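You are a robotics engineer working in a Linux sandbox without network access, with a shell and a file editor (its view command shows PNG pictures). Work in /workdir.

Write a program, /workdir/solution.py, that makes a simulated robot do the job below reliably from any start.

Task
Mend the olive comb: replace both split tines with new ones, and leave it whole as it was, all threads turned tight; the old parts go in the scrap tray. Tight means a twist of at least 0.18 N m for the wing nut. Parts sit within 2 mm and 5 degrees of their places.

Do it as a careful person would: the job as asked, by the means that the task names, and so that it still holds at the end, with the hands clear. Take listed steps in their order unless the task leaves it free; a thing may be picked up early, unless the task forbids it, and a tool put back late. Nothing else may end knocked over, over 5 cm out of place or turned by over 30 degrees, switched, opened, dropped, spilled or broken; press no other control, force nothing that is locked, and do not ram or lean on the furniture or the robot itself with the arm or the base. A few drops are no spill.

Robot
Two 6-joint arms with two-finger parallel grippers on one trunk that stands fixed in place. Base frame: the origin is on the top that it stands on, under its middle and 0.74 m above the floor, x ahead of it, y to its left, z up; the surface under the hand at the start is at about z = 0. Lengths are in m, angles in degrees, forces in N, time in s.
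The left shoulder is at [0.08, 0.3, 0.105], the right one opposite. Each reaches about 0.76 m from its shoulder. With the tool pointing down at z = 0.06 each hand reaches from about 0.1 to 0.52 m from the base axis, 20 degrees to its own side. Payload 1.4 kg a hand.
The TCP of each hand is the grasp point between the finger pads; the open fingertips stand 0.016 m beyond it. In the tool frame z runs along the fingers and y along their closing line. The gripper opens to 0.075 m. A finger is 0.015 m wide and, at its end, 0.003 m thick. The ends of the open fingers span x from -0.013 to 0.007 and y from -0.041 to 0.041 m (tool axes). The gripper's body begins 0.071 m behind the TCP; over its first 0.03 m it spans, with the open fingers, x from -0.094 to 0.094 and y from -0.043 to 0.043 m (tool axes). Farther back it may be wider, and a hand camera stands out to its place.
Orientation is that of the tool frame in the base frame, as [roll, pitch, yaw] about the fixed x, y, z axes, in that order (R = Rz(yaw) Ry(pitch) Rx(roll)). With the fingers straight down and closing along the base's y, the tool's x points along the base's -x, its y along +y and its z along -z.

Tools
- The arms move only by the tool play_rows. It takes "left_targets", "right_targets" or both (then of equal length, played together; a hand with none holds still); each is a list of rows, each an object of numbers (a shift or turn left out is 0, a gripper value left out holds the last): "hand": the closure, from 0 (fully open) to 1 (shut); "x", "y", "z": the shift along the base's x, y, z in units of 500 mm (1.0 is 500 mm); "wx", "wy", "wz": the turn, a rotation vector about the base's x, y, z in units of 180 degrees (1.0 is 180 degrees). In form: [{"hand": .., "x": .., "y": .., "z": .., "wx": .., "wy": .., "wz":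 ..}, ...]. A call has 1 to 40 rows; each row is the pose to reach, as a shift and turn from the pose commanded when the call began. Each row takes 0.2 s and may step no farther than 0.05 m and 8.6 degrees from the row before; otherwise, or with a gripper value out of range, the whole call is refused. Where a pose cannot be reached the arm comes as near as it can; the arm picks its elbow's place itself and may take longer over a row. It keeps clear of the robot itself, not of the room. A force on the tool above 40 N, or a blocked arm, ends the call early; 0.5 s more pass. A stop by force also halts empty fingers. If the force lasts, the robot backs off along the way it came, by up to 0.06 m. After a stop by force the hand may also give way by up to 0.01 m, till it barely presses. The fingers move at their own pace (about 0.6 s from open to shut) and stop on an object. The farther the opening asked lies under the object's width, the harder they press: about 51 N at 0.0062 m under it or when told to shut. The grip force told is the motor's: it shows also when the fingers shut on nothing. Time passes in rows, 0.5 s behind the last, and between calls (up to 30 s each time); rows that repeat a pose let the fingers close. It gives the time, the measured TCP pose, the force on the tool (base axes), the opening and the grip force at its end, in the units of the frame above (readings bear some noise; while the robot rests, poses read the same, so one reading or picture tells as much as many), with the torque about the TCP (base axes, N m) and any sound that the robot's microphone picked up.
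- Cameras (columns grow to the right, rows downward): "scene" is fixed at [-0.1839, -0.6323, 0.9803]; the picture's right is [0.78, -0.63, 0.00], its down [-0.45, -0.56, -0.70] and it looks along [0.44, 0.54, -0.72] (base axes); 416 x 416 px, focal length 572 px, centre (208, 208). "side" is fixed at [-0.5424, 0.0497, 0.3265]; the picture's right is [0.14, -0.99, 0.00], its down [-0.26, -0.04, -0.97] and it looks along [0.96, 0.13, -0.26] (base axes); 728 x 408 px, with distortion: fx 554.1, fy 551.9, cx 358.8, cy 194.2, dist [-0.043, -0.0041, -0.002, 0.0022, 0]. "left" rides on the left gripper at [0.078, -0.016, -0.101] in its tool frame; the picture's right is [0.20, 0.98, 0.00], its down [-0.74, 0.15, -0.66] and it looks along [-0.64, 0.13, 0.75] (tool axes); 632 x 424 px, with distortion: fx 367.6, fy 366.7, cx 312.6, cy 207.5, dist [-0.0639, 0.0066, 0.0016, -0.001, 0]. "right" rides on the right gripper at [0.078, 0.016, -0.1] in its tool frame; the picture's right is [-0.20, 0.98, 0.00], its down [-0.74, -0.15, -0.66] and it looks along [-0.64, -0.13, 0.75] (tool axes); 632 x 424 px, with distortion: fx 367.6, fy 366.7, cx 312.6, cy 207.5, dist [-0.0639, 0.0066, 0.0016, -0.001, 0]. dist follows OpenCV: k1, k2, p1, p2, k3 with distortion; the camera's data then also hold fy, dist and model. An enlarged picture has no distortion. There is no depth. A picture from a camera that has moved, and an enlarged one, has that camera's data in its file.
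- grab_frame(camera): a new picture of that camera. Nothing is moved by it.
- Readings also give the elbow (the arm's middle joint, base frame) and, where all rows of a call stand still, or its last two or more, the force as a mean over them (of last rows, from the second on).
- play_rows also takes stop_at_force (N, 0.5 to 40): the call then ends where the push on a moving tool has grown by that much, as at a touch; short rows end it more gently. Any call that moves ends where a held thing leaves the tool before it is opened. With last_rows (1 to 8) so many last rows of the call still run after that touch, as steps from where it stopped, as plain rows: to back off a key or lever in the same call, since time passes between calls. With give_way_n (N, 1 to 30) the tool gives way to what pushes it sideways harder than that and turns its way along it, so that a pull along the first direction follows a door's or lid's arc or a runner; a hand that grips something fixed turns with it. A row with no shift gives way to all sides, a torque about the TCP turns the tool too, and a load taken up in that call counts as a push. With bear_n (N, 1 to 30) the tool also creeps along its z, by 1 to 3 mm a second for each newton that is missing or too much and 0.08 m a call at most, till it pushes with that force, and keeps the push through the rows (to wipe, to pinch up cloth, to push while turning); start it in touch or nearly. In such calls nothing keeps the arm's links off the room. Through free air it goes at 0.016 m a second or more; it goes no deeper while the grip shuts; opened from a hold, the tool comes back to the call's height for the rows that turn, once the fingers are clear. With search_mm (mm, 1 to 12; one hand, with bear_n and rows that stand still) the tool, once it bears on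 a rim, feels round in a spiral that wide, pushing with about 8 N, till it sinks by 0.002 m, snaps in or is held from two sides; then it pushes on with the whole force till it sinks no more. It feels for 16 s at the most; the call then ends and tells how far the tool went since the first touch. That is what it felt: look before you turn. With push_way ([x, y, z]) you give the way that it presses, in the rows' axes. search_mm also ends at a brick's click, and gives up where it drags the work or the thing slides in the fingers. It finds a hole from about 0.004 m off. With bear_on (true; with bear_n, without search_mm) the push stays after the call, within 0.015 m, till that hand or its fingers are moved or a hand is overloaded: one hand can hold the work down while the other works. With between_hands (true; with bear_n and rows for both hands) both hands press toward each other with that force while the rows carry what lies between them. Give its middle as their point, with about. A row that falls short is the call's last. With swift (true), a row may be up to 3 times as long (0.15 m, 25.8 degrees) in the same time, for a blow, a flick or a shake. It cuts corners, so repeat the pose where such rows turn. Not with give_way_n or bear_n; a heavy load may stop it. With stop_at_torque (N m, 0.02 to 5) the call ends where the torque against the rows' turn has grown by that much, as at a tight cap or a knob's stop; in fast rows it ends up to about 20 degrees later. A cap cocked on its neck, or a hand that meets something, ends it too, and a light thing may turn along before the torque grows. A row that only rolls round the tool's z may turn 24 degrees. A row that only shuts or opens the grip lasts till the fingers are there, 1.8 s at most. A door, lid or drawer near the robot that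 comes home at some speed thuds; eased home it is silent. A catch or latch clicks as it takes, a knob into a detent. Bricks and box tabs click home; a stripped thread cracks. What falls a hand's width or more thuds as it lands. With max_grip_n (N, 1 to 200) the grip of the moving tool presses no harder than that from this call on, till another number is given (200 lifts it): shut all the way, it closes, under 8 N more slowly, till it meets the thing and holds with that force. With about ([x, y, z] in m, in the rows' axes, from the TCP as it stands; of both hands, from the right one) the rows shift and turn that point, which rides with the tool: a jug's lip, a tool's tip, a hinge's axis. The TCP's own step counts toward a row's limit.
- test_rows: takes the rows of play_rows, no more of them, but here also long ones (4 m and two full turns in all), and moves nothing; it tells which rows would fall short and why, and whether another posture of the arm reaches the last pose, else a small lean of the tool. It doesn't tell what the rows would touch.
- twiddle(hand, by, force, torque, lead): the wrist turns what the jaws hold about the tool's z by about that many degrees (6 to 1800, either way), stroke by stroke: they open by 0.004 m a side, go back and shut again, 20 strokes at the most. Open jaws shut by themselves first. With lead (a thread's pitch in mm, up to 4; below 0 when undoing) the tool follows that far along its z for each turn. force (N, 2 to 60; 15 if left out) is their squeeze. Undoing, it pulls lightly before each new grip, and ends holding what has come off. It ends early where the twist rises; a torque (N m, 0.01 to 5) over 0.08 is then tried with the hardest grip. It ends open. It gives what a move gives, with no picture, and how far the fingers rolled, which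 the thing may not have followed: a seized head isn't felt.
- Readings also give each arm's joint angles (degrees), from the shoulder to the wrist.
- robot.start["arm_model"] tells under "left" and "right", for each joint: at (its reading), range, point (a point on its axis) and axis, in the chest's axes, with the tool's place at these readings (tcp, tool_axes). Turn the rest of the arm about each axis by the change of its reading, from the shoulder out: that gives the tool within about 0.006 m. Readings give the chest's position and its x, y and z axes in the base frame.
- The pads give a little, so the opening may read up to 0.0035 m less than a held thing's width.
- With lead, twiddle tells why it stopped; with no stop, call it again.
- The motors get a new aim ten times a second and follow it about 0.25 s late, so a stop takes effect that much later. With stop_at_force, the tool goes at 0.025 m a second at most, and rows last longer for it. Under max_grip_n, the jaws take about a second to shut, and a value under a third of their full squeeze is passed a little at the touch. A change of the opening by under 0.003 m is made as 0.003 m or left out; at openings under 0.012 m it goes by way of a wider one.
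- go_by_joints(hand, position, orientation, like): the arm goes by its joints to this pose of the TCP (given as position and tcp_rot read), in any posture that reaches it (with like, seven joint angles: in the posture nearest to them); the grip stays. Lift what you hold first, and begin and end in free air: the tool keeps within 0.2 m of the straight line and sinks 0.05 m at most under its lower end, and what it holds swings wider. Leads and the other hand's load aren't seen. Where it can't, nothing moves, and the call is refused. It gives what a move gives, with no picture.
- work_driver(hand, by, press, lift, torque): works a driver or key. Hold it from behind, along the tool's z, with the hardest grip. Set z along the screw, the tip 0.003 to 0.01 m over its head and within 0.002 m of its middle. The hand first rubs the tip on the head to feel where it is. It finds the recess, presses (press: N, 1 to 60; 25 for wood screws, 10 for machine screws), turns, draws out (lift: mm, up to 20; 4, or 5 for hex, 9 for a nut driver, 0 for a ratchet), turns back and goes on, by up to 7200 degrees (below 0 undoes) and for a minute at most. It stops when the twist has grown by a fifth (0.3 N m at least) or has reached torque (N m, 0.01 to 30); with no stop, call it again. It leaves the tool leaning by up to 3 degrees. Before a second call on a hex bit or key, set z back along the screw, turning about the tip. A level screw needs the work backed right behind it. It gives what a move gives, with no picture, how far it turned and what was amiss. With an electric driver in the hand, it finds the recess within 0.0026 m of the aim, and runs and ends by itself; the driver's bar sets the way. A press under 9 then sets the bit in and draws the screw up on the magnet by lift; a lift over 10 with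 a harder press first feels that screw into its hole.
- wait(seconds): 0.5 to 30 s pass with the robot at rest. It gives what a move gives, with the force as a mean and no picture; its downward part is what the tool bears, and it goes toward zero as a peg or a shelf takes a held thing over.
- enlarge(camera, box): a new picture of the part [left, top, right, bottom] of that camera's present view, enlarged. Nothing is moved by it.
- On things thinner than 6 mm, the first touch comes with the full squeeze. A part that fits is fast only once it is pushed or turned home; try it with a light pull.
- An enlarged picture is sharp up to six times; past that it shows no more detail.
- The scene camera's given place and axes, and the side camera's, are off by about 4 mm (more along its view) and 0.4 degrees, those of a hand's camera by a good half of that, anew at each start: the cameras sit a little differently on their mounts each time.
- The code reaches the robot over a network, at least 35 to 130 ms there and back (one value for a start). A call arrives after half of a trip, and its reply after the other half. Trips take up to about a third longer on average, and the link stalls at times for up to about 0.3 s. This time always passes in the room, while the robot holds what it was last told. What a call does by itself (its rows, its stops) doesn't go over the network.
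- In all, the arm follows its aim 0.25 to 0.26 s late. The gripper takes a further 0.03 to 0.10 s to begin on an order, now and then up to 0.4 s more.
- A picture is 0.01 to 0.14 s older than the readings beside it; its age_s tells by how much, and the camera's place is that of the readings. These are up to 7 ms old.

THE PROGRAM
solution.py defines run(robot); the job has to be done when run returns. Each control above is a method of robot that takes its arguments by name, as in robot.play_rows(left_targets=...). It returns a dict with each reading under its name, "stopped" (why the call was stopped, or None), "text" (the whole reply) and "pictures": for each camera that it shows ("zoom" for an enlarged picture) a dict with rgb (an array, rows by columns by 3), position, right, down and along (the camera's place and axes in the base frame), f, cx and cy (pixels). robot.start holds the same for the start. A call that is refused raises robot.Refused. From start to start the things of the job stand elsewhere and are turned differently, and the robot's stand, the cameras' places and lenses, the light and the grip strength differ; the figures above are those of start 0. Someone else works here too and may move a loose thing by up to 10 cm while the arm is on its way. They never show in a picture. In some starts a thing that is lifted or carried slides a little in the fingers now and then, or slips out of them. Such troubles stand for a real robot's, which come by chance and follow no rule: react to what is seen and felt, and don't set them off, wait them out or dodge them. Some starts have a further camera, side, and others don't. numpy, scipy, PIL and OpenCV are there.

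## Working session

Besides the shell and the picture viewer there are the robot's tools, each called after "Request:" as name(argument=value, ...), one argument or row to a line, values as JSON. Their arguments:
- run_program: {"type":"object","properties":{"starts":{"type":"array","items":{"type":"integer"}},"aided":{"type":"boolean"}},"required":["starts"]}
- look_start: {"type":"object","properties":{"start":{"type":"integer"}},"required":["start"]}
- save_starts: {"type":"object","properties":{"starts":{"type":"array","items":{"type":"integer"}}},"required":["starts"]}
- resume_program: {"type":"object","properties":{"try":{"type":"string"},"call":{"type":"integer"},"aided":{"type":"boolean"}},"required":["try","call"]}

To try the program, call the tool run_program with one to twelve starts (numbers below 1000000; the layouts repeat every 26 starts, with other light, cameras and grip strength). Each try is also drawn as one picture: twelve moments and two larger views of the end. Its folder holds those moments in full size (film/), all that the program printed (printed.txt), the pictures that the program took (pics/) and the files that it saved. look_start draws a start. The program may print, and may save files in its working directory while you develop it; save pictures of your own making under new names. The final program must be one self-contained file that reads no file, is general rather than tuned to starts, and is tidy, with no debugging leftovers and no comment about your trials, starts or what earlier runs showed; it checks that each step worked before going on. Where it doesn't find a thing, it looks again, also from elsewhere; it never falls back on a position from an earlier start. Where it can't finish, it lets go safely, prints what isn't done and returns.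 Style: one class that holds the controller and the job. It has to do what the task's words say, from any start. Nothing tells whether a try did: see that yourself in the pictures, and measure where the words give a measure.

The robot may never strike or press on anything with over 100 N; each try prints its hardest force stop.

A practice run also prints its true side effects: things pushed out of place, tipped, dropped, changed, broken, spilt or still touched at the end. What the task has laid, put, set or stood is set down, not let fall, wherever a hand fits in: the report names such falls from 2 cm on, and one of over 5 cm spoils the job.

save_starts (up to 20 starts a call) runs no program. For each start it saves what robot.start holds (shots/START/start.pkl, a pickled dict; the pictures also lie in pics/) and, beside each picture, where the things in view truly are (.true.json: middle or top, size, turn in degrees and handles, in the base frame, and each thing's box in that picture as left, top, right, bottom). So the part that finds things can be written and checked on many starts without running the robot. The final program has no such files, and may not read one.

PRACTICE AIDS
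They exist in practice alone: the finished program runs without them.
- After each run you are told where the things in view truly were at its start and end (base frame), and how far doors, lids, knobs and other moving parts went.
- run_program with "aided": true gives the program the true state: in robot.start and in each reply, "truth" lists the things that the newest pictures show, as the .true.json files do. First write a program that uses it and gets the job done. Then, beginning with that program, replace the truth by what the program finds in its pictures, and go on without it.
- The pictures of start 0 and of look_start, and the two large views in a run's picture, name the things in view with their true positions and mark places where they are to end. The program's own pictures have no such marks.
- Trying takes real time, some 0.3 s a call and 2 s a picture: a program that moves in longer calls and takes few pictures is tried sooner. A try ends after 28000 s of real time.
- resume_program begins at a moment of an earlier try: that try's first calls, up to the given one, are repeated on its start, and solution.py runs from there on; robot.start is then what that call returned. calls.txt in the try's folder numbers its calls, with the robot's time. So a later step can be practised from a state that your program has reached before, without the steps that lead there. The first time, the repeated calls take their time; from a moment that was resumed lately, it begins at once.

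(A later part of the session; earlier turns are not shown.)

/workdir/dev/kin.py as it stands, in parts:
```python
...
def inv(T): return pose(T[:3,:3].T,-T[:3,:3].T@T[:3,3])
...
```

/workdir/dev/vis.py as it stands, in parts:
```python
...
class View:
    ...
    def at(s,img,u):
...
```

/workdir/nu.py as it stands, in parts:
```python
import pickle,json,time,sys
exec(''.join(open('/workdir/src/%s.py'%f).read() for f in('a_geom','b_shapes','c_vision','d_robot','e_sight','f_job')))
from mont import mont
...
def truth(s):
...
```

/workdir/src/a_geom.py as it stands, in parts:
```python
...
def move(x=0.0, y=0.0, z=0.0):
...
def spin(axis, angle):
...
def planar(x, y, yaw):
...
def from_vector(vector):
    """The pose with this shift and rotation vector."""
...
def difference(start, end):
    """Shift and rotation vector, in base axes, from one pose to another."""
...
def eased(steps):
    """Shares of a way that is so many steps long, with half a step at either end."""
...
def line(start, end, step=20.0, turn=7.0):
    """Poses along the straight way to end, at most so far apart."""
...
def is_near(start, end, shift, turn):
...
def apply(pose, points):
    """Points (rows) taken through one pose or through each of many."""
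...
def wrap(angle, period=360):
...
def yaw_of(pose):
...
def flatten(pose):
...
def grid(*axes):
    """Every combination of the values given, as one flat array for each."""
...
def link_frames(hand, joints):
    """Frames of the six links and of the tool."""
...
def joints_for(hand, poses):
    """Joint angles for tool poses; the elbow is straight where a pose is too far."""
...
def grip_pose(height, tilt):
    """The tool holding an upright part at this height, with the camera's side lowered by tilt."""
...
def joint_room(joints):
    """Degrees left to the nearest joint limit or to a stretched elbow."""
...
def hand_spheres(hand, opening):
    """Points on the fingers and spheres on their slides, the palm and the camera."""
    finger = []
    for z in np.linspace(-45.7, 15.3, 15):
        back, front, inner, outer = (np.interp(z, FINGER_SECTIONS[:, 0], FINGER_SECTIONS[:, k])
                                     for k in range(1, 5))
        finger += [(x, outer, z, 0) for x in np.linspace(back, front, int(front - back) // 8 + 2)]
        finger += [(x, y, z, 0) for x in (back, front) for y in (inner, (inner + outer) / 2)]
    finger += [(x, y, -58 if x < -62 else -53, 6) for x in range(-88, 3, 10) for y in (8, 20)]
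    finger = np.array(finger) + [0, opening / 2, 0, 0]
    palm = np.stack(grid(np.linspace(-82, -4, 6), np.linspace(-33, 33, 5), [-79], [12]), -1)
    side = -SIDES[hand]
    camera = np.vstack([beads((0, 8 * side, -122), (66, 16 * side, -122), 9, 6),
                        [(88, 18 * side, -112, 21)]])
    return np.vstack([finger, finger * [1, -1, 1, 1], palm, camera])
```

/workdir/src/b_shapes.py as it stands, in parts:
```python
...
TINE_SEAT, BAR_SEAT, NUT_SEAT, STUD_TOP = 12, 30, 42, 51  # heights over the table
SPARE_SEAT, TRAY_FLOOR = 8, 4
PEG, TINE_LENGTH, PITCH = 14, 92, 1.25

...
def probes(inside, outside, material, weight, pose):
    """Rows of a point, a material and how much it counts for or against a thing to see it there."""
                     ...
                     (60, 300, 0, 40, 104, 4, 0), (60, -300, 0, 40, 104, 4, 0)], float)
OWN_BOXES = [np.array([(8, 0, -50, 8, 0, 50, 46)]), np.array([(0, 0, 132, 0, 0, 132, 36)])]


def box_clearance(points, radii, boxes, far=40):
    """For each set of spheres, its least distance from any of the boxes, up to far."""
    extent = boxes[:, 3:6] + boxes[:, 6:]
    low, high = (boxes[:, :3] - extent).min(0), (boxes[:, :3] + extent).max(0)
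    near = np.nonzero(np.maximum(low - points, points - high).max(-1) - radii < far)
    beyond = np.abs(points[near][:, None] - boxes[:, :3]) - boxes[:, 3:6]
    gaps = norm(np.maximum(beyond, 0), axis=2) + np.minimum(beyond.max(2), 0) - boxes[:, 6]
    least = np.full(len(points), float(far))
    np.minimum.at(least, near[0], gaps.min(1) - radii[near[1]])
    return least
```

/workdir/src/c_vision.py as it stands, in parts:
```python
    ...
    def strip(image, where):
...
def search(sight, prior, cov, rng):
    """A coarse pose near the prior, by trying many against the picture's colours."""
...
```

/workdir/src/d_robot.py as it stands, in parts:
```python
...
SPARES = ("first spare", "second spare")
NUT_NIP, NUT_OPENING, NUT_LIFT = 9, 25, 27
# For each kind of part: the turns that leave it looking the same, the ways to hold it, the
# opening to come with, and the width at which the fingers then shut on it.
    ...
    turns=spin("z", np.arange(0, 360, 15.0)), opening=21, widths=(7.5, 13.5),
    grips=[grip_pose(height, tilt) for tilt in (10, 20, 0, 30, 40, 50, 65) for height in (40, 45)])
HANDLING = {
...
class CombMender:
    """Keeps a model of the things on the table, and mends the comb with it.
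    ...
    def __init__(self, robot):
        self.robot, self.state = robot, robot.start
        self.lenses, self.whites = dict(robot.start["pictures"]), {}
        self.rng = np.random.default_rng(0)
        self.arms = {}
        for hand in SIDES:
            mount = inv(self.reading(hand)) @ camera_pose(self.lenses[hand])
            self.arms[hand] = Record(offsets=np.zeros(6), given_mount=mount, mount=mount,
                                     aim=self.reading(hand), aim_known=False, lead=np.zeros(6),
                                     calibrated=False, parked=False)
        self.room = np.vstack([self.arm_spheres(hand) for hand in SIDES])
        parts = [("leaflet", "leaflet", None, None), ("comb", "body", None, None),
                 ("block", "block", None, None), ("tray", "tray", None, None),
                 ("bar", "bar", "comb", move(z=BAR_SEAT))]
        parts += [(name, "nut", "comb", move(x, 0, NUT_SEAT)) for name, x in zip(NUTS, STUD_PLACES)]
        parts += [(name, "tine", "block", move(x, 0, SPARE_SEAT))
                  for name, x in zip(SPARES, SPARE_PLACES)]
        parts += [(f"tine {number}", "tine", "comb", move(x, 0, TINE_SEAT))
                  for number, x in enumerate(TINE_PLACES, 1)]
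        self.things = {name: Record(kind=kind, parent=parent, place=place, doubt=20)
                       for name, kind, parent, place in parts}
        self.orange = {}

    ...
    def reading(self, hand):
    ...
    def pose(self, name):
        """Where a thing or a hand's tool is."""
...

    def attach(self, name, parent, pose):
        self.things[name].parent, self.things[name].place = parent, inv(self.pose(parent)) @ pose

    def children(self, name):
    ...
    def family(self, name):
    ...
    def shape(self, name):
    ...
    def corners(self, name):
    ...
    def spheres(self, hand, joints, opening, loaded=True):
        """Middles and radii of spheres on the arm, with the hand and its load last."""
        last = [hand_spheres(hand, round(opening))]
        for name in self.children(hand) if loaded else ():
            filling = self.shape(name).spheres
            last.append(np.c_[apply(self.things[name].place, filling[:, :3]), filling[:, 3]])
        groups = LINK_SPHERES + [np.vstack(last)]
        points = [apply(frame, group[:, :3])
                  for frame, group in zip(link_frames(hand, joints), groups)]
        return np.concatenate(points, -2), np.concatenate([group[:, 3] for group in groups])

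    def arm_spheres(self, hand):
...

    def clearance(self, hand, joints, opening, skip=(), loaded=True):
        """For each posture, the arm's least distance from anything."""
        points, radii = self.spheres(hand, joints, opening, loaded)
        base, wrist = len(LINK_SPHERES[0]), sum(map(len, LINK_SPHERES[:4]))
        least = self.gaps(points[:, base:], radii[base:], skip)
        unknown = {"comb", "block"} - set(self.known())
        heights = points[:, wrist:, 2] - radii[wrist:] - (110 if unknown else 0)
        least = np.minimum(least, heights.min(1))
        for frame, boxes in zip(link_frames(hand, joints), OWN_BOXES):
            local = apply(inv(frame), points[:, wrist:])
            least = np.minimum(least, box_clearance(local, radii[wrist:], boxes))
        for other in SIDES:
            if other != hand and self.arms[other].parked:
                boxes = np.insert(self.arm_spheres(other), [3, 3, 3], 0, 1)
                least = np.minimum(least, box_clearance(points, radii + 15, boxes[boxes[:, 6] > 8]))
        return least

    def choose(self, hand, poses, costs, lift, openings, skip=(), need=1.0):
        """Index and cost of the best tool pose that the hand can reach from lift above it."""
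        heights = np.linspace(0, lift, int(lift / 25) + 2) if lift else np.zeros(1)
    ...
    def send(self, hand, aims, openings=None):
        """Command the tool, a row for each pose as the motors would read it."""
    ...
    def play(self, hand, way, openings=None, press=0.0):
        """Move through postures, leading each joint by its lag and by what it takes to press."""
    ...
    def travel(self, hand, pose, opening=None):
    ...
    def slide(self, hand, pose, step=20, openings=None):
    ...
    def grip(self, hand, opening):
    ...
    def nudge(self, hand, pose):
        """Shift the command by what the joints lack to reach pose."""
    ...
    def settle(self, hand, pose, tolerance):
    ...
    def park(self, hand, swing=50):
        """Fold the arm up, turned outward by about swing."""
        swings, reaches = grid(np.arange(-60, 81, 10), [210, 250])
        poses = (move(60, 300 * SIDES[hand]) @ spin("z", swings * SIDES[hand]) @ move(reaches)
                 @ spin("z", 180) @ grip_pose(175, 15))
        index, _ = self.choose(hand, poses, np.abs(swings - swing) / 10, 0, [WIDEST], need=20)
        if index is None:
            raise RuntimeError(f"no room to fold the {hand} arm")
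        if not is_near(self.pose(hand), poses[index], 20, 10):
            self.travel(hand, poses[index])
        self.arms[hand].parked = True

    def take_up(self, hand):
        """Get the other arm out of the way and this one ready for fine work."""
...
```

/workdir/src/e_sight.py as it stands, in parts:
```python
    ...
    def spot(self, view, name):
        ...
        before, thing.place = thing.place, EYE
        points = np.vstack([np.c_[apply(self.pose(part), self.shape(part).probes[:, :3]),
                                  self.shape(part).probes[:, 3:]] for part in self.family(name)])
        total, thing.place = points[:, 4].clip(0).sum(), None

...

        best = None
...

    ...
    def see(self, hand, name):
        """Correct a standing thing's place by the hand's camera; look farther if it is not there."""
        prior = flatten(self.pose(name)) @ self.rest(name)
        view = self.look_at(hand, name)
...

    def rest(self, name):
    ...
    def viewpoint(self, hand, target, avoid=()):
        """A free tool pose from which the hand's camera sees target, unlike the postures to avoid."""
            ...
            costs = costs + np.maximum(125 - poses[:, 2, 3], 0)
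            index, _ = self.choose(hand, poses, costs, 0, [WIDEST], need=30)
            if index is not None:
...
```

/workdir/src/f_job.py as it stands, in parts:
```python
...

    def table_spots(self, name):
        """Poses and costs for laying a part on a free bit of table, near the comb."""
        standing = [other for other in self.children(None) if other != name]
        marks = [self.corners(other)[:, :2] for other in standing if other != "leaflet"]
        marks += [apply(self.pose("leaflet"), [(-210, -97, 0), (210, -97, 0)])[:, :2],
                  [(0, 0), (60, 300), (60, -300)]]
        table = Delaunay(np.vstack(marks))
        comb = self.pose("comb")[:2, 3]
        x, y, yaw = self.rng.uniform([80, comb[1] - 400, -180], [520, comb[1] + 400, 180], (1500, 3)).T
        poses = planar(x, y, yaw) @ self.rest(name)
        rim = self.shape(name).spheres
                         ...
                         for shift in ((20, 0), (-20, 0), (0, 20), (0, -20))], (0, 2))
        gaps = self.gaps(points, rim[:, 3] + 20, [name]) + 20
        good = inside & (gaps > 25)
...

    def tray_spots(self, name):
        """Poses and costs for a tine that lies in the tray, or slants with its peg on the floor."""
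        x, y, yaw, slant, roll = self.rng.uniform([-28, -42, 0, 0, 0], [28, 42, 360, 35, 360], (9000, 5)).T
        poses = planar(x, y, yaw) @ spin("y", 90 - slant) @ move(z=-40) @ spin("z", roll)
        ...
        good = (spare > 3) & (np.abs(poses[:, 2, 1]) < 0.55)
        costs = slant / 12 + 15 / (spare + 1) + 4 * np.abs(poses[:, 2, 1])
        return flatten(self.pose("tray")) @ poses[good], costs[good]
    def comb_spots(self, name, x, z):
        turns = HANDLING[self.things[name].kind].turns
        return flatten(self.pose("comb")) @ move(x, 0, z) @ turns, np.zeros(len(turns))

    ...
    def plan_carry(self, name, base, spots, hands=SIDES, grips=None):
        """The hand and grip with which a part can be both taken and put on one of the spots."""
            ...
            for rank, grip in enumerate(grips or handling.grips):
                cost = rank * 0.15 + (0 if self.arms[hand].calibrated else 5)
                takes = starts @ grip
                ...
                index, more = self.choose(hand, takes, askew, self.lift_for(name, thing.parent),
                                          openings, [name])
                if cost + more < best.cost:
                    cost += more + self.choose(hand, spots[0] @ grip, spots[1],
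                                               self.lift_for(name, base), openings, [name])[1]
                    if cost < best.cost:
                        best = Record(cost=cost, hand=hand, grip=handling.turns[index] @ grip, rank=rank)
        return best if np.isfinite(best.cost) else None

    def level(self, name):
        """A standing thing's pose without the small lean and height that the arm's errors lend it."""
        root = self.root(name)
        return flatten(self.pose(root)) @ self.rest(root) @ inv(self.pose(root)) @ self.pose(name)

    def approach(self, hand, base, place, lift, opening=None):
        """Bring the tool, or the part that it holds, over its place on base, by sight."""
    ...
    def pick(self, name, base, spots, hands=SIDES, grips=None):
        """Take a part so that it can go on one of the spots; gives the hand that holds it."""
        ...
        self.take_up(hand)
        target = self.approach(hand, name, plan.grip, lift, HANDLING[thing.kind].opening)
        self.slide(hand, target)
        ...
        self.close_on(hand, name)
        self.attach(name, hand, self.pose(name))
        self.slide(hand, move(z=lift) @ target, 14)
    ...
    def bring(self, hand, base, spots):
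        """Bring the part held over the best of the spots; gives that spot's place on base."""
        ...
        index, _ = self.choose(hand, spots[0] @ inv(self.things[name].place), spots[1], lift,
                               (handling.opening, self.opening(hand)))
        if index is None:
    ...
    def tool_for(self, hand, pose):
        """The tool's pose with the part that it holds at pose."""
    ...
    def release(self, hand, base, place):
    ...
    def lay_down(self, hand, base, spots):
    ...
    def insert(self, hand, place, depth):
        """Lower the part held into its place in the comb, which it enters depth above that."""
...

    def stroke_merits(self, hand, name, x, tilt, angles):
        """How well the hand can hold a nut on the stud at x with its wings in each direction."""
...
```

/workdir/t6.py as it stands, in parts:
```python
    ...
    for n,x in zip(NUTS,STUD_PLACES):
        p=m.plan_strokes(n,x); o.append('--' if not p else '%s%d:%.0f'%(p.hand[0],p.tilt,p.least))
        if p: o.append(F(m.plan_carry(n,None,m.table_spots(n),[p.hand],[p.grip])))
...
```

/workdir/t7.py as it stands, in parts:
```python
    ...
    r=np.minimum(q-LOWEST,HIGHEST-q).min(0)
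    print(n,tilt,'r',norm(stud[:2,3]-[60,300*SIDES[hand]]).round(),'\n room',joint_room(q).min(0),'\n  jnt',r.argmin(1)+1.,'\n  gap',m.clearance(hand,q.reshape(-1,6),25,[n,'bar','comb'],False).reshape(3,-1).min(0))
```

```bash
cd /workdir && cat > ed.py <<'EOF'
def rep(f,old,new,n=1):
    p='/workdir/src/'+f+'.py'; s=open(p).read()
    assert s.count(old)>=1,('missing',f,old[:60])
    assert n!=1 or s.count(old)==1,('many',f,old[:60])
    open(p,'w').write(s.replace(old,new))
def fn(f,name,new):
    """replace a def (up to the next def / section / end at the same indent)"""
    import re
    p='/workdir/src/'+f+'.py'; s=open(p).read()
    m=re.search(r'^( *)def '+name+r'\(',s,re.M); assert m,('missing',f,name)
    ind=m.group(1); e=re.compile(r'\n+(?=^ {0,%d}[^ \n)])'%len(ind),re.M).search(s,m.end())
    end=e.start() if e else len(s.rstrip('\n'))
    a=m.start()
    if not new.strip(): s=s[:a].rstrip('\n')+s[end:]
    else: s=s[:a]+new.strip('\n')+s[end:]
    open(p,'w').write(s)
EOF
python3 - <<'EOF'
from ed import *
rep('a_geom','[(88, 18 * side, -112, 21)]','[(87, 18 * side, -111, 26)]')
fn('b_shapes','box_clearance','''
def near_boxes(spheres, boxes):
    """Which spheres come within FAR of the space that the boxes span."""
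    extent = boxes[:, 3:6] + boxes[:, 6:]
    low, high = (boxes[:, :3] - extent).min(0), (boxes[:, :3] + extent).max(0)
    near = np.ones(len(spheres), bool)
    for axis in range(3):
        near &= (np.abs(spheres[:, axis] - (low + high)[axis] / 2) - spheres[:, 3]
                 < (high - low)[axis] / 2 + FAR)
    return near


def moved(pose, spheres):
    """Spheres taken through a pose; columns after the third are kept."""
    return np.c_[apply(pose, spheres[:, :3]), spheres[:, 3:]]


def lower_gaps(least, spheres, boxes):
    """Lower each set's least gap to that from the boxes; a sphere's fifth column names its set."""
    spheres = spheres[near_boxes(spheres, boxes)]
    beyond = [np.abs(spheres[:, axis, None] - boxes[:, axis]) - boxes[:, 3 + axis] for axis in range(3)]
    outside = np.sqrt(sum(np.maximum(part, 0) ** 2 for part in beyond))
    gaps = outside + np.minimum(np.maximum.reduce(beyond), 0) - boxes[:, 6]
    np.minimum.at(least, spheres[:, 4].astype(int), gaps.min(1) - spheres[:, 3])


def numbered(points, radii):
    """Sets of spheres as rows of middle, radius and the number of the set."""
    count, each = points.shape[:2]
    return np.c_[points.reshape(-1, 3), np.tile(radii, count), np.repeat(np.arange(count), each)]
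''')
rep('b_shapes','PEG, TINE_LENGTH, PITCH = 14, 92, 1.25','PEG, PITCH = 14, 1.25\nFAR = 30  # gaps wider than this are not told apart')
fn('d_robot','gaps','''
    def walls(self):
        """Directions and distances of the nearest walls that could stand behind the leaflet."""
        ways = spin("z", yaw_of(self.pose("leaflet")) + np.arange(15, 166, 25))[:, :3, 0].T
        limits = [(self.room[:, :3] @ ways + self.room[:, 3:]).max(0) + 20]
        for name in set(self.children(None)) & set(self.known()):
            limits.append((self.corners(name) @ ways).max(0) + (25 if name == "leaflet" else 110))
        return ways, np.max(limits, 0)

    def gaps(self, points, radii, skip=()):
        """For each set of spheres, its least distance from the things, the pole and the walls."""
        known, spheres = self.known(), numbered(points, radii)
        least = np.full(len(points), float(FAR))
        lower_gaps(least, spheres, FIXTURES)
        for root in set(self.children(None)) & set(known):
            origin, local = inv(self.pose(root)), moved(inv(self.pose(root)), spheres)
            local[:, 3] += self.leaflet_doubt if root == "leaflet" else 0
            if self.children(root):
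                local = local[near_boxes(local, np.vstack([self.shape(root).boxes, LOAD_SPACE]))]
            for name in set(self.family(root)) - set(skip):
                lower_gaps(least, moved(inv(origin @ self.pose(name)), local), self.shape(name).boxes)
        if "leaflet" in known:
            ways, limits = self.walls()
            large = radii > 8
            room = limits - points[:, large] @ ways - radii[large, None]
            least = np.minimum(least, room.min((1, 2), initial=FAR))
        return least
''')
rep('b_shapes','OWN_BOXES =','LOAD_SPACE = np.array([(0, 0, 55, 125, 20, 55, 0)])  # holds all that the comb or the block carries\nOWN_BOXES =')
fn('d_robot','clearance','''
    def clearance(self, hand, joints, opening, skip=(), loaded=True):
        """For each posture, the arm's least distance from anything."""
        points, radii = self.spheres(hand, joints, opening, loaded)
        base, wrist = len(LINK_SPHERES[0]), sum(map(len, LINK_SPHERES[:4]))
        least = self.gaps(points[:, base:], radii[base:], skip)
        unknown = {"comb", "block"} - set(self.known())
        heights = points[:, wrist:, 2] - radii[wrist:] - (110 if unknown else 0)
        least = np.minimum(least, heights.min(1))
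        outer = (np.arange(len(radii)) >= wrist) & (radii > 2)
        for frame, boxes in zip(link_frames(hand, joints), OWN_BOXES):
            lower_gaps(least, numbered(apply(inv(frame), points[:, outer]), radii[outer]), boxes)
        for other in SIDES:
            if other != hand and self.arms[other].parked:
                boxes = np.insert(self.arm_spheres(other), [3, 3, 3], 0, 1)
                lower_gaps(least, numbered(points[:, radii > 2], radii[radii > 2] + 20),
                           boxes[boxes[:, 6] > 8])
        return least
''')
fn('d_robot','choose','''
    def choose(self, hand, poses, costs, lift, opening, shut=None, skip=(), need=1.5):
        """Index and cost of the best tool pose that the hand can reach from lift above it."""
        heights = np.linspace(0, lift, int(lift / 30) + 2) if lift else np.zeros(1)
        joints = joints_for(hand, move(z=heights)[:, None] @ poses)
        room = joint_room(joints).min(0)
        costs = np.where(room > 1.5, costs + 20 / (np.abs(room) + 3), np.inf)
        order, best = np.argsort(costs)[:np.isfinite(costs).sum()], (None, np.inf)
        for first in range(0, min(len(order), 360), 12):
            chunk = order[first:first + 12]
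            if costs[chunk[0]] + 1 + first / 24 > best[1]:
                break
            gaps = self.clearance(hand, joints[:, chunk].reshape(-1, 6), opening, skip, False)
            gaps = gaps.reshape(len(heights), -1).min(0)
            totals = np.where(gaps > need, costs[chunk] + 12 / (np.abs(gaps) + 1), np.inf)
            if shut and totals.min() < best[1]:
                totals[self.clearance(hand, joints[0, chunk], shut, skip, False) < 0.3] = np.inf
            if totals.min() < best[1]:
                best = chunk[totals.argmin()], totals.min()
        return best
''')
rep('d_robot','0, [WIDEST], need=20)','0, WIDEST, need=20)')
rep('e_sight','0, [WIDEST], need=30)','0, WIDEST, need=25)')
rep('d_robot',', place=place, doubt=20)',', place=place)')
rep('d_robot','        self.orange = {}','        self.orange, self.lost, self.leaflet_doubt = {}, set(), 20')
rep('d_robot','9, 25, 27','9, 23, 27')
rep('d_robot','(10, 20, 0, 30, 40, 50, 65) for height in (40, 45)','(10, 20, 0, 30, 40, 50) for height in (43,)')
rep('d_robot','''            filling = self.shape(name).spheres
            last.append(np.c_[apply(self.things[name].place, filling[:, :3]), filling[:, 3]])''','''            last.append(moved(self.things[name].place, self.shape(name).spheres))''')
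rep('e_sight','''        points = np.vstack([np.c_[apply(self.pose(part), self.shape(part).probes[:, :3]),
                                  self.shape(part).probes[:, 3:]] for part in self.family(name)])''','''        points = np.vstack([moved(self.pose(part), self.shape(part).probes)
                            for part in self.family(name)])''')
rep('f_job','''                                          openings, [name])
''','''                                          *openings, [name])
''')
rep('f_job','openings, [name])[1]','*openings, [name])[1]')
rep('f_job','rank * 0.15','rank * 0.3')
rep('f_job','(handling.opening, self.opening(hand)))','handling.opening, self.opening(hand))')
rep('f_job','''rim[:, 3] + 20, [name]) + 20''','''rim[:, 3] + 30, [name]) + 30''')
fn('f_job','stroke_merits','''
    def stroke_merits(self, hand, name, x, tilt):
        """For each middle direction of a half turn, the least room that the hand has in it."""
        heights = np.array([[NUT_SEAT], [STUD_TOP], [NUT_SEAT + NUT_LIFT]])
        stud = flatten(self.pose("comb")) @ move(x)
        poses = move(*stud[:2, 3], heights) @ spin("z", DIRECTIONS) @ grip_pose(NUT_NIP, tilt)
        joints, skip = joints_for(hand, poses), [name, "bar", "comb"]
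        turning = np.minimum(joint_room(joints).min(0) - 1.5, 8)
        ends, some = turning.copy(), turning > 0
        if some.sum() > len(DIRECTIONS) / 2:
            ends[some], lifted, shut = (
                self.clearance(hand, joints[level, some], opening, skip, False) - 1.5
                for level, opening in ((0, NUT_OPENING), (2, NUT_OPENING), (0, 16)))
            turning[some] = np.min([turning[some], lifted, shut], 0)
        return np.min([np.roll(turning, k) for k in range(-16, 17)]
                      + [np.roll(ends, k) for k in (-16, -14, 14, 16)], 0)
''')
fn('f_job','plan_strokes','''
    def plan_strokes(self, name, x, hands=SIDES):
        """The hand, the tilt and the middle direction for half turns of a nut on the stud at x."""
        best = None
        for hand in hands:
            for tilt in (0, 6, 12, 18, 24, 32):
                merits = self.stroke_merits(hand, name, x, tilt)
                index = (merits + 0.1 * (np.roll(merits, 1) + np.roll(merits, -1))).argmax()
                worth = merits[index] - tilt / 12 + 2 * self.arms[hand].calibrated
                if merits[index] > 0 and (not best or worth > best.worth):
                    best = Record(hand=hand, tilt=tilt, middle=DIRECTIONS[index], worth=worth,
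                                  least=merits[index], grip=grip_pose(NUT_NIP, tilt))
        return best
''')
rep('d_robot','# For each kind of part: the turns','DIRECTIONS = np.arange(-180, 180, 6.0)\n# For each kind of part: the turns')
EOF
python3 t6.py
```

```text
0 l6:7 l0:9 l18:3 l0:10 | bar l0:15 | old l3:9 l3:8 | new l4:5 l5:5 l4:4 l3:4 1.3s
1 l18:3 l0:10 r18:4 r0:9 | bar l0:11 | old r4:8 r4:8 | new l0:5 l1:5 r4:5 l1:4 2.2s
2 l18:3 l0:10 r18:1 r0:10 | bar -- | old r4:8 r5:7 | new l3:5 l3:4 r4:4 r4:4 1.1s
3 l6:4 l0:9 l18:3 l0:9 | bar l0:12 | old l1:8 r5:8 | new l1:4 l1:4 l3:4 l1:4 1.5s
4 l18:3 l0:10 l6:3 l0:9 | bar l0:11 | old r3:8 r4:8 | new l1:4 l1:4 l1:4 l1:4 1.8s
5 l0:7 l0:8 -- | bar l0:10 | old l4:9 r5:7 | new l3:4 l3:4 l3:4 l3:4 1.2s
6 r18:3 r0:10 r6:0 r0:11 | bar r0:11 | old r2:14 r3:16 | new l1:4 l3:4 l1:4 l3:4 2.4s
7 l6:4 l0:8 -- | bar l0:13 | old l4:8 r5:7 | new l1:4 l1:5 l1:4 l1:5 1.4s
8 -- l18:3 l0:9 | bar -- | old l3:8 r5:7 | new l4:5 l5:5 l3:4 l3:4 1.0s
9 l6:6 l0:9 l18:3 l0:9 | bar l0:11 | old l4:9 l3:8 | new l4:5 l5:5 l3:4 l3:4 1.1s
10 -- l18:2 l0:9 | bar -- | old l4:8 l4:8 | new l4:5 l5:5 l3:4 l3:4 0.9s
11 -- l6:8 l0:8 | bar l0:10 | old r3:8 r5:7 | new l1:4 l1:4 l1:4 l1:4 2.3s
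12 -- l18:3 l0:9 | bar -- | old l4:8 l5:7 | new l4:5 l5:5 l3:4 l3:4 0.9s
13 l18:3 l0:9 l18:3 l0:10 | bar l0:11 | old l3:8 r5:8 | new l4:5 l4:6 l3:4 l3:5 1.3s
14 l18:2 l0:10 -- | bar -- | old -- -- | new l1:4 l1:4 l1:4 l1:4 1.1s
15 r18:3 r0:10 r6:4 r0:8 | bar r0:11 | old l4:9 l4:9 | new r1:4 r1:4 r1:4 r1:4 2.1s
16 l18:3 l0:9 r6:4 r0:8 | bar r0:10 | old r3:8 r3:8 | new r1:4 r1:4 r1:4 r1:4 1.8s
17 l6:7 l0:8 l18:3 l0:10 | bar l0:10 | old l3:8 l3:8 | new l3:4 l3:4 l3:4 l3:4 1.1s
18 -- l0:3 l0:7 | bar l0:10 | old l2:11 l4:9 | new l3:9 l4:6 l3:6 l3:4 1.1s
19 r6:3 r0:9 l6:8 l0:8 | bar r0:13 | old r3:8 r3:8 | new l1:4 l1:4 l1:4 l1:4 2.4s
20 l18:3 l0:9 l6:5 l0:9 | bar l0:10 | old r4:8 r4:8 | new l1:4 l1:4 l1:4 l1:4 2.0s
21 l18:3 l0:10 l18:3 l0:10 | bar l0:13 | old l1:9 l1:10 | new l1:5 l1:5 l1:5 l1:5 1.4s
22 l6:7 l0:8 l18:2 l0:9 | bar l0:9 | old l4:8 l4:8 | new l4:5 l5:5 l3:4 l3:4 1.3s
23 l18:1 l0:9 l6:7 l0:8 | bar r0:11 | old r1:9 r3:9 | new l1:4 l1:4 l1:4 l1:4 2.5s
24 l18:3 l0:10 l18:3 l0:9 | bar l0:10 | old l2:10 r5:7 | new l4:8 l4:7 l3:6 l3:5 1.2s
25 l6:4 l0:9 l18:4 l0:9 | bar l0:11 | old l3:8 l4:8 | new l4:5 l5:5 l3:4 l3:4 1.1s
```

```bash
cd /workdir && python3 - <<'EOF'
from ed import *
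fn('e_sight','rest','')
rep('e_sight','prior = flatten(self.pose(name)) @ self.rest(name)','prior = self.level(name)')
rep('d_robot',', place=place)',', place=place, rest=EYE)')
rep('f_job','planar(x, y, yaw) @ self.rest(name)','planar(x, y, yaw) @ self.things[name].rest')
fn('f_job','level','')
rep('d_robot','    def attach(','''    def level(self, name):
        """A standing thing's pose without the small lean and height that the arm's errors lend it."""
        root = self.things[self.root(name)]
        return flatten(root.place @ inv(root.rest)) @ root.rest @ inv(root.place) @ self.pose(name)

    def attach(''')
rep('f_job','''[-28, -42, 0, 0, 0], [28, 42, 360, 35, 360], (9000, 5)).T''','''[-35, -50, 0, 0, 0], [35, 50, 360, 48, 360], (count, 5)).T''')
rep('f_job','def tray_spots(self, name):','def tray_spots(self, count):')
rep('f_job','costs = slant / 12 +','costs = (slant / 20) ** 2 +')
rep('f_job','best = Record(cost=cost, hand=hand, grip=handling.turns[index] @ grip, rank=rank)','best = Record(cost=cost, hand=hand, turn=handling.turns[index], grip=grip, rank=rank)')
rep('f_job','self.approach(hand, name, plan.grip, lift,','self.approach(hand, name, plan.turn @ plan.grip, lift,')
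rep('f_job','self.attach(name, hand, self.pose(name))','self.attach(name, hand, self.pose(name) @ plan.turn)')
rep('f_job','''        turns = HANDLING[self.things[name].kind].turns
        return flatten''','''        turns = HANDLING[self.things[name].kind].turns
        return flatten''')
open('src/f_job.py','a').write('''
    def prepare_strokes(self, name, x):
        plan = self.plan_strokes(name, x)
        if not plan:
            self.make_room(lambda: self.plan_strokes(name, x, least=2))
            plan = self.plan_strokes(name, x)
        if not plan:
            raise RuntimeError(f"no room to turn the {name}")
        self.note("strokes", name, plan.hand, plan.tilt, plan.middle, "least %.1f" % plan.least)  # DEV
        self.take_up(plan.hand)
        return plan

    def stroke_start(self, name, plan, way):
        """The tool's pose on a nut for a stroke this way (1 undoes), and the angle it can turn."""
        pose = self.pose(name)
        ahead = wrap(way * (yaw_of(pose) - plan.middle) + 18, 180) - 18
        ahead = max(ahead, -96)
        start = pose @ spin("z", plan.middle + way * ahead - yaw_of(pose))
        return start @ plan.grip, way * (96 - ahead)

    def grip_nut(self, name, plan, way):
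        """Look at a nut on its stud and grip it; gives the tool's pose and the stroke's angle."""
        hand = plan.hand
        for _ in range(5):
            target, _ = self.stroke_start(name, plan, way)
            lifts = move(z=np.array([NUT_LIFT, 45, 65]))
            if not is_near(self.pose(hand), lifts[0] @ target, 45, 25):
                reached = joint_room(joints_for(hand, lifts @ target)) > 2
                self.travel(hand, lifts[max(reached.sum() - 1, 0)] @ target, NUT_OPENING)
            elif not is_near(self.pose(hand), lifts[0] @ target, 7, 14):
                self.travel(hand, lifts[0] @ target, NUT_OPENING)
            self.see_nut(self.see(hand, "comb"), name)
            target, angle = self.stroke_start(name, plan, way)
            if is_near(self.pose(hand), lifts[0] @ target, 7, 14):
                break
        else:
            raise RuntimeError(f"cannot get over the {name}")
        way_down = np.vstack([line(self.pose(hand), move(z=20) @ target, 20, 16)[-2:],
                              line(move(z=20) @ target, target, 20)])
        self.play(hand, joints_for(hand, way_down), NUT_OPENING)
        self.settle(hand, target, 1.6)
        self.close_on(hand, name)
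        return target, angle

    def screw(self, name, angles):
        """The motions that take a nut along its thread by these angles."""
        axis = self.pose(name)
        return axis @ move(z=angles * PITCH / 360) @ spin("z", angles) @ inv(axis)

    def turn(self, hand, name, start, angle, let_go=False):
        """Turn a gripped nut, pressing lightly so that the comb stays; gives the tool's end pose."""
        motions = self.screw(name, eased(abs(angle) / 15) * angle)
        way = np.vstack([motions, motions[-1:]]) @ start
        press, openings, end = [4] * len(motions) + [0], [0] * len(way), way[-1]
        if let_go:
            away = self.way_back(name, end, angle)
            way, press = np.vstack([way, away]), press + [0] * len(away)
            openings += [NUT_OPENING] * len(away)
        self.play(hand, joints_for(hand, way), openings, press)
        self.attach(name, "comb", motions[-1] @ self.pose(name))
        return end

    def way_back(self, name, end, angle):
        """Poses that open the hand on a nut, rise over its wings and turn half a turn back."""
        top = move(z=NUT_LIFT) @ end
        back = self.screw(name, -np.sign(angle) * 180 * eased(180 / 23)) @ top
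        return np.vstack([[end, end], line(end, top, NUT_LIFT), back])

    def comes_off(self, hand, name, pose):
        """Pull lightly at a gripped nut. If it comes away it stays in the hand, else it is lowered."""
        place = self.things[name].place
        self.attach(name, hand, self.pose(name))
        self.slide(hand, move(z=11) @ pose, 6)
        self.see(hand, "comb")
        height = (inv(self.pose("comb")) @ self.pose(name))[2, 3]
        self.note("pull", name, "%.1f -> %.1f" % (place[2, 3], height))  # DEV
        if height > STUD_TOP + 3:
            return True
        self.slide(hand, pose, 6)
        self.things[name].parent, self.things[name].place = "comb", place
        self.things["comb"].place = self.level("comb")
        return False

    def tighten(self, hand, name, start, angle):
        """Turn a gripped nut in short steps, pressing the comb down; tells whether it got tight."""
        self.play(hand, joints_for(hand, np.array([start] * 3)), press=[7, 14, 20])
        turned, strained, tight = 0, [], False
        while turned > angle and not tight:
            twist = self.state[hand + "_ft_torque"][2]
            step = max(-16 if twist < 0.15 else -6, angle - turned)
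            way = self.screw(name, turned + np.array([0.5, 1]) * step) @ start
            self.play(hand, joints_for(hand, way), press=20)
            turned, twist = turned + step, self.state[hand + "_ft_torque"][2]
            strained = strained + [twist] if twist > 0.2 else []
            self.note("tighten %.0f" % turned, twist, difference(self.arms[hand].aim, self.reading(hand)).round(1), self.state[hand + "_ft_force"])  # DEV
            tight = twist > 0.36 or len(strained) > 7
        motion = self.screw(name, turned)
        end = self.screw(name, turned + (4 if strained else 0)) @ start
        self.play(hand, joints_for(hand, np.array([end] * 3)), press=[20, 10, 0])
        self.attach(name, "comb", motion @ self.pose(name))
        away = self.way_back(name, end, angle)
        self.play(hand, joints_for(hand, away[:4] if tight else away), NUT_OPENING)
        if tight and np.mean(strained[-3:]) < 0.26:
            raise RuntimeError(f"the comb turns with the {name}")
        return tight

    def still_fits(self, name, plan):
        merits = self.stroke_merits(plan.hand, name, self.things[name].place[0, 3], plan.tilt)
        return merits[DIRECTIONS == plan.middle][0] > -1

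    def undo(self, name):
        """Turn a nut off its stud; it ends in the hand."""
        plan = None
        for _ in range(20):
            if not plan or not self.still_fits(name, plan):
                plan = self.prepare_strokes(name, self.things[name].place[0, 3])
            start, angle = self.grip_nut(name, plan, 1)
            height = self.things[name].place[2, 3] + angle * PITCH / 360
            end = self.turn(plan.hand, name, start, angle, let_go=height < THREAD_END - 0.9)
            if height >= THREAD_END - 0.9:
                if self.comes_off(plan.hand, name, end):
                    return self.slide(plan.hand, move(z=NUT_LIFT - 7) @ end)
                self.play(plan.hand, joints_for(plan.hand, self.way_back(name, end, angle)), NUT_OPENING)
        raise RuntimeError(f"the {name} does not come off")

    def start_thread(self, name, x):
        """Set a nut on its stud and turn it until the thread holds it."""
        plan = self.prepare_strokes(name, x)
        spot = flatten(self.pose("comb")) @ move(x, 0, THREAD_END)
        spot = spot @ spin("z", plan.middle + 90 - yaw_of(spot))
        hand = self.pick(name, "comb", (spot[None], np.zeros(1)), [plan.hand], [plan.grip])
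        for _ in range(4):
            place = move(x, 0, THREAD_END) @ spin("z", plan.middle + 90 - yaw_of(self.pose("comb")))
            self.approach(hand, "comb", place, NUT_LIFT - 8)
            start = self.tool_for(hand, self.pose("comb") @ place)
            self.slide(hand, move(z=6) @ start, 8)
            self.nudge(hand, move(z=3.5) @ start)
            self.settle(hand, move(z=3.5) @ start, 0.8)
            self.note("before thread", difference(self.pose(hand), move(z=3.5) @ start).round(1))  # DEV
            aim = self.arms[hand].aim
            self.send(hand, line(aim, move(z=-7) @ aim, 4))
            self.note("on stud", difference(self.pose(hand), start).round(1))  # DEV
            self.things[name].parent, self.things[name].place = "comb", place
            end = self.turn(hand, name, start, -184)
            if not self.comes_off(hand, name, end):
                return self.play(hand, joints_for(hand, self.way_back(name, end, -1)), NUT_OPENING)
            self.slide(hand, move(z=NUT_LIFT - 7) @ end)
        raise RuntimeError(f"the {name} does not take its thread")

    def do_up(self, name):
        plan = None
        for _ in range(20):
            if not plan or not self.still_fits(name, plan):
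                plan = self.prepare_strokes(name, self.things[name].place[0, 3])
            start, angle = self.grip_nut(name, plan, -1)
            if self.things[name].place[2, 3] + angle * PITCH / 360 > NUT_SEAT + 0.5:
                self.turn(plan.hand, name, start, angle, let_go=True)
            elif self.tighten(plan.hand, name, start, angle):
                return
        raise RuntimeError(f"the {name} does not get tight")

    # ---- sliding the comb

    def plan_slide(self, goal):
        """The hand and the grip on the comb's head with which it can be slid to goal, if any."""
        way = line(self.level("comb"), goal, 25, 12)
        filling = self.shape("comb").spheres[::7]
        if self.gaps(apply(way, filling[:, :3]), filling[:, 3], self.family("comb")).min() < 8:
            return None
        x, yaw, tilt = grid([-110, 110], [0, 180], [0, 15, 30])
        grips, best = move(x) @ spin("z", yaw) @ grip_pose(16, tilt), Record(cost=np.inf)
        for hand in SIDES:
            joints = joints_for(hand, np.vstack([way, move(z=[55]) @ goal])[:, None] @ grips)
            costs = np.where(joint_room(joints).min(0) > 2, 0 if self.arms[hand].calibrated else 5, np.inf)
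            for index in np.flatnonzero(np.isfinite(costs)):
                if self.clearance(hand, joints[:, index], 62, self.family("comb")).min() < 4:
                    costs[index] = np.inf
            index, cost = self.choose(hand, self.level("comb") @ grips, costs, 55, 62)
            if cost < best.cost:
                best = Record(cost=cost, hand=hand, grip=grips[index])
        return best if np.isfinite(best.cost) else None

    def slide_comb(self, goal):
        plan = self.plan_slide(goal)
        if not plan:
            raise RuntimeError("no way to slide the comb")
        hand = plan.hand
        self.take_up(hand)
        self.slide(hand, self.approach(hand, "comb", plan.grip, 55, 62))
        self.grip(hand, 0)
        if not 44 < self.opening(hand) < 51:
            raise RuntimeError("the fingers did not close rightly on the comb")
        way = line(self.level("comb"), goal, 8, 3) @ inv(self.level("comb")) @ self.pose("comb")
        self.play(hand, joints_for(hand, move(z=1) @ way @ plan.grip))
        self.things["comb"].place = way[-1]
        self.grip(hand, 62)
        self.slide(hand, move(z=55) @ self.pose(hand))
        self.see(hand, "comb")

    def make_room(self, works):
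        """Slide the comb by as little as makes this test of the model come out true."""
        comb, here = self.things["comb"], self.level("comb")
        shifts = self.rng.normal(0, [1, 1, 0.4], (400, 3))
        shifts *= (np.geomspace(15, 180, 400) / norm(shifts * [1, 1, 2.5], axis=1))[:, None]
        before, table = comb.place, self.table_outline()
        for x, y, yaw in shifts:
            comb.place = goal = move(x, y) @ here @ spin("z", yaw)
            good = (table.find_simplex(apply(goal, [(-80, 0, 0), (80, 0, 0)])[:, :2]) >= 0).all() and works()
            comb.place = before
            if good and self.plan_slide(goal):
                self.note("slide comb by", np.round([x, y, yaw]))  # DEV
                return self.slide_comb(goal)

    def comb_is_handy(self, least):
        """Whether the nuts can be turned with this much room and the bar can be lifted."""
        if not all(self.plan_strokes(name, x, least) for name, x in zip(NUTS, STUD_PLACES)):
            return False
        handling = HANDLING["bar"]
        takes = (self.level("bar") @ handling.turns[:, None] @ handling.grips).reshape(-1, 4, 4)
        return any(self.choose(hand, takes, np.zeros(len(takes)), 90, handling.opening,
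                               skip=["bar", *NUTS])[1] < 8 for hand in SIDES)

    # ---- the job

    def survey(self):
        self.find("leaflet", "comb", "block", "tray")
        self.home = self.level("comb")
        plans = [self.plan_strokes(name, x) for name, x in zip(NUTS, STUD_PLACES)]
        hands = [plan.hand for plan in plans if plan] + ["left" if self.home[1, 3] > 0 else "right"]
        self.take_up(hands[0])
        worst = sorted(self.orange, key=lambda name: np.mean(self.orange[name]))
        self.note("orange", [(name, len(v), round(float(np.mean(v)), 2)) for name, v in self.orange.items()])  # DEV
        self.split = {name: self.things[name].place[0, 3] for name in worst[:2]}
        for name in self.split:
            self.things[name].kind = "split"

    def set_comb_to_hand(self):
        if not self.comb_is_handy(0.5):
            self.make_room(lambda: self.comb_is_handy(2))

    def lay_aside(self, name):
        if self.things[name].kind == "nut" and self.things[name].parent == "comb":
            self.undo(name)
        hand = self.pick(name, None, self.table_spots(name))
        self.lay_down(hand, None, self.table_spots(name))

    def scrap(self, name):
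        spots = self.tray_spots(6000)
        if self.things[name].parent not in SIDES and not self.plan_carry(name, "tray", spots):
            spots = self.tray_spots(60000)
        self.lay_down(self.pick(name, "tray", spots), "tray", spots)

    def fit(self, name, x, z, depth):
        hand = self.pick(name, "comb", self.comb_spots(name, x, z))
        self.insert(hand, self.bring(hand, "comb", self.comb_spots(name, x, z)), depth)

    def fit_nut(self, name, x):
        if self.things[name].parent != "comb":
            self.start_thread(name, x)
        self.do_up(name)

    def return_comb(self):
        if not is_near(self.home @ move(58), self.level("comb") @ move(58), 35, 20):
            self.slide_comb(self.home)

    def steps(self):
        """The job as its steps in order: what each is called, and the call that does it."""
        yield "find the parts", self.survey
        yield "set the comb within reach", self.set_comb_to_hand
        for name in (*NUTS, "bar"):
            yield f"take off the {name}", self.lay_aside, name
        for name in self.split:
            yield f"scrap split {name}", self.scrap, name
        for name, x in zip(SPARES, self.split.values()):
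            yield f"fit the {name}", self.fit, name, x, TINE_SEAT, PEG
        yield "fit the bar", self.fit, "bar", 0, BAR_SEAT, STUD_TOP - BAR_SEAT
        for name, x in zip(NUTS, STUD_PLACES):
            yield f"fit and tighten the {name}", self.fit_nut, name, x
        yield "put the comb back in its place", self.return_comb

    def recover(self):
        """Get the hands free after a mishap, and find what has gone astray."""
        raise RuntimeError("stop")

    def insist(self, step, *arguments):
        for tries_left in range(6, -1, -1):
            try:
                return step(*arguments)
            except (RuntimeError, self.robot.Refused) as trouble:
                print(f"Trouble: {trouble}")
                if not tries_left:
                    raise
                self.recover()

    def mend(self):
        for title, *call in self.steps():
            if self.checkpoint(title):  # DEV
                continue  # DEV
            try:
                self.insist(*call)
            except (RuntimeError, self.robot.Refused):
                print(f"Not done: {title}, and all that follows.")
                break
        else:
            print("The comb is mended.")
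        for hand in SIDES:
            self.park(hand)


def run(robot):
    CombMender(robot).mend()
''')
rep('f_job','def plan_strokes(self, name, x, hands=SIDES):','def plan_strokes(self, name, x, least=0):')
rep('f_job','''        best = None
        for hand in hands:
            for tilt in (0, 6,''','''        best = None
        for hand in SIDES:
            for tilt in (0, 6,''')
rep('f_job','if merits[index] > 0 and','if merits[index] > least and')
rep('f_job','''    def table_spots(self, name):
        """Poses and costs for laying a part on a free bit of table, near the comb."""
        standing = [other for other in self.children(None) if other != name]
        marks = [self.corners(other)[:, :2] for other in standing if other != "leaflet"]
        marks += [apply(self.pose("leaflet"), [(-210, -97, 0), (210, -97, 0)])[:, :2],
                  [(0, 0), (60, 300), (60, -300)]]
        table = Delaunay(np.vstack(marks))
        comb = self.pose("comb")[:2, 3]
''','''    def table_outline(self):
        """The part of the table that is sure to be there: what lies between the things on it."""
        marks = [self.corners(name)[:, :2] for name in ("comb", "block", "tray")]
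        marks += [apply(self.pose("leaflet"), [(-210, -97, 0), (210, -97, 0)])[:, :2],
                  [(0, 0), (60, 300), (60, -300)]]
        return Delaunay(np.vstack(marks))

    def table_spots(self, name):
        """Poses and costs for laying a part on a free bit of table, near the comb."""
        table, comb = self.table_outline(), self.pose("comb")[:2, 3]
''')
rep('b_shapes','SPARE_SEAT, TRAY_FLOOR = 8, 4','THREAD_END = 49.5  # the height at which a nut leaves its thread\nSPARE_SEAT, TRAY_FLOOR = 8, 4')
rep('d_robot','self.orange, self.lost, self.leaflet_doubt = {}, set(), 20','self.orange, self.split, self.lost = {}, {}, set()\n        self.home, self.leaflet_doubt = None, 20')
EOF
cat > mock.py <<'EOF'
from nu import *
import traceback
class Fake:
    class Refused(Exception): pass
    def __init__(s,st):
        s.start=pickle.load(open(f'/workdir/shots/{st}/start.pkl','rb')); s.st=dict(s.start); s.t=0; s.cmd={}; s.worst=(99,)
    def set(s,h,T):
        s.cmd[h]=T; s.st=dict(s.st); s.st[h+'_position']=T[:3,3]/1000; s.st[h+'_tcp_rot']=Rotation.from_matrix(T[:3,:3]).as_euler('xyz',True); s.st.update(stopped=None,text='',time_s=s.t)
    def go_by_joints(s,hand,position,orientation,like): s.t+=1; s.set(hand,s.m.reading(hand)); return s.st
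    def play_rows(s,swift=False,**k):
        (key,rows),=k.items(); h=key.split('_')[0]; C=s.cmd[h]; P=[C]
        for r in rows:
            T=from_vector([0,0,0,r['wx']*180,r['wy']*180,r['wz']*180])@C; T[:3,3]=C[:3,3]+500*np.array([r['x'],r['y'],r['z']]); d=difference(P[-1],T); P.append(T)
            if norm(d[:3])>(150 if swift else 50) or norm(d[3:])>(25.8 if swift else 8.6): raise Exception('step too long %s'%d)
            if 'hand' in r: s.st[h+'_gripper_width']=(1-r['hand'])*.075 or s.shut
        q=joints_for(h,np.array(P[1:])); room=joint_room(q).min()
        if room<-1.2: print('   LIMIT',s.m.title,room.round(1),q[joint_room(q).argmin()])
        s.t+=.2*len(rows)+.6; s.set(h,P[-1]); return s.st
class M(CombMender):
    def note(s,*a):
        if a[0] in('slide comb by',): s.out.append('slide%s'%a[1])
        if a[0]=='strokes': s.out.append('%s%d:%s'%(a[2][0],a[3],a[5][6:]))
        if a[0]=='pick': s.out.append('%s/%s'%(a[2][0],a[3].split()[3]))
        if V: print('  ',*a)
    def checkpoint(s,t): s.title=t
    def find(s,*n):
        for k,T in truth(s.n).items(): s.things[k].place=T
    def calibrate(s,h):
        av=[]
        for i in range(5): s.travel(h,s.viewpoint(h,apply(s.pose('comb'),[0,0,40]),av),75); av.append(s.joints(h))
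        s.arms[h].calibrated=True; s.orange={'tine 2':[0],'tine 5':[0],'tine 1':[1]}; s.leaflet_doubt=8
    def see(s,h,n): pass
    def see_held(s,h): pass
    def see_nut(s,v,n): pass
    def close_on(s,h,n): s.robot.shut=np.mean(HANDLING[s.things[n].kind].widths)/1000+.001; s.grip(h,0)
    def slide_comb(s,g): s.robot.shut=.047; CombMender.slide_comb(s,g)
    def comes_off(s,h,n,p):
        if s.things[n].place[2,3]>49.5: s.attach(n,h,s.pose(n)); s.slide(h,move(z=11)@p); return True
    def tighten(s,h,n,st,a):
        s.turn(h,n,st,a,True); return s.things[n].place[2,3]<42
    def insert(s,h,place,depth): s.slide(h,s.tool_for(h,s.pose('comb')@place)); s.release(h,'comb',place)
    def recover(s):
        s.nr+=1
        if V: traceback.print_exc()
        if s.nr>2: raise RuntimeError('stop')
V='v' in sys.argv
for n in ([int(a) for a in sys.argv[1:] if a!='v'] or range(26)):
    r=Fake(n); m=r.m=M(r); m.n=n; m.out=[]; m.nr=0; t0=time.time(); m.mend()
    print(n,*m.out,'sim %.0f cpu %.0f'%(r.t,time.time()-t0),flush=True)
EOF
export OMP_NUM_THREADS=1 OPENBLAS_NUM_THREADS=1; python3 mock.py 24 v 2>&1 | tail -40
```

```text
Traceback (most recent call last):
  File "<string>", line 1732, in insist
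  File "<string>", line 1674, in survey
  File "<string>", line 1021, in take_up
  File "<string>", line 1012, in park
RuntimeError: no room to fold the right arm
Traceback (most recent call last):
  File "<string>", line 1732, in insist
  File "<string>", line 1674, in survey
  File "<string>", line 1021, in take_up
  File "<string>", line 1012, in park
RuntimeError: no room to fold the right arm
Traceback (most recent call last):
  File "<string>", line 1732, in insist
  File "<string>", line 1674, in survey
  File "<string>", line 1021, in take_up
  File "<string>", line 1012, in park
RuntimeError: no room to fold the right arm
Trouble: no room to fold the right arm
Trouble: no room to fold the right arm
Trouble: no room to fold the right arm
Not done: find the parts, and all that follows.
Traceback (most recent call last):
  File "/workdir/mock.py", line 48, in <module>
    r=Fake(n); m=r.m=M(r); m.n=n; m.out=[]; m.nr=0; t0=time.time(); m.mend()
                                                                    ~~~~~~^^
  File "<string>", line 1751, in mend
  File "<string>", line 1012, in park
RuntimeError: no room to fold the right arm
```

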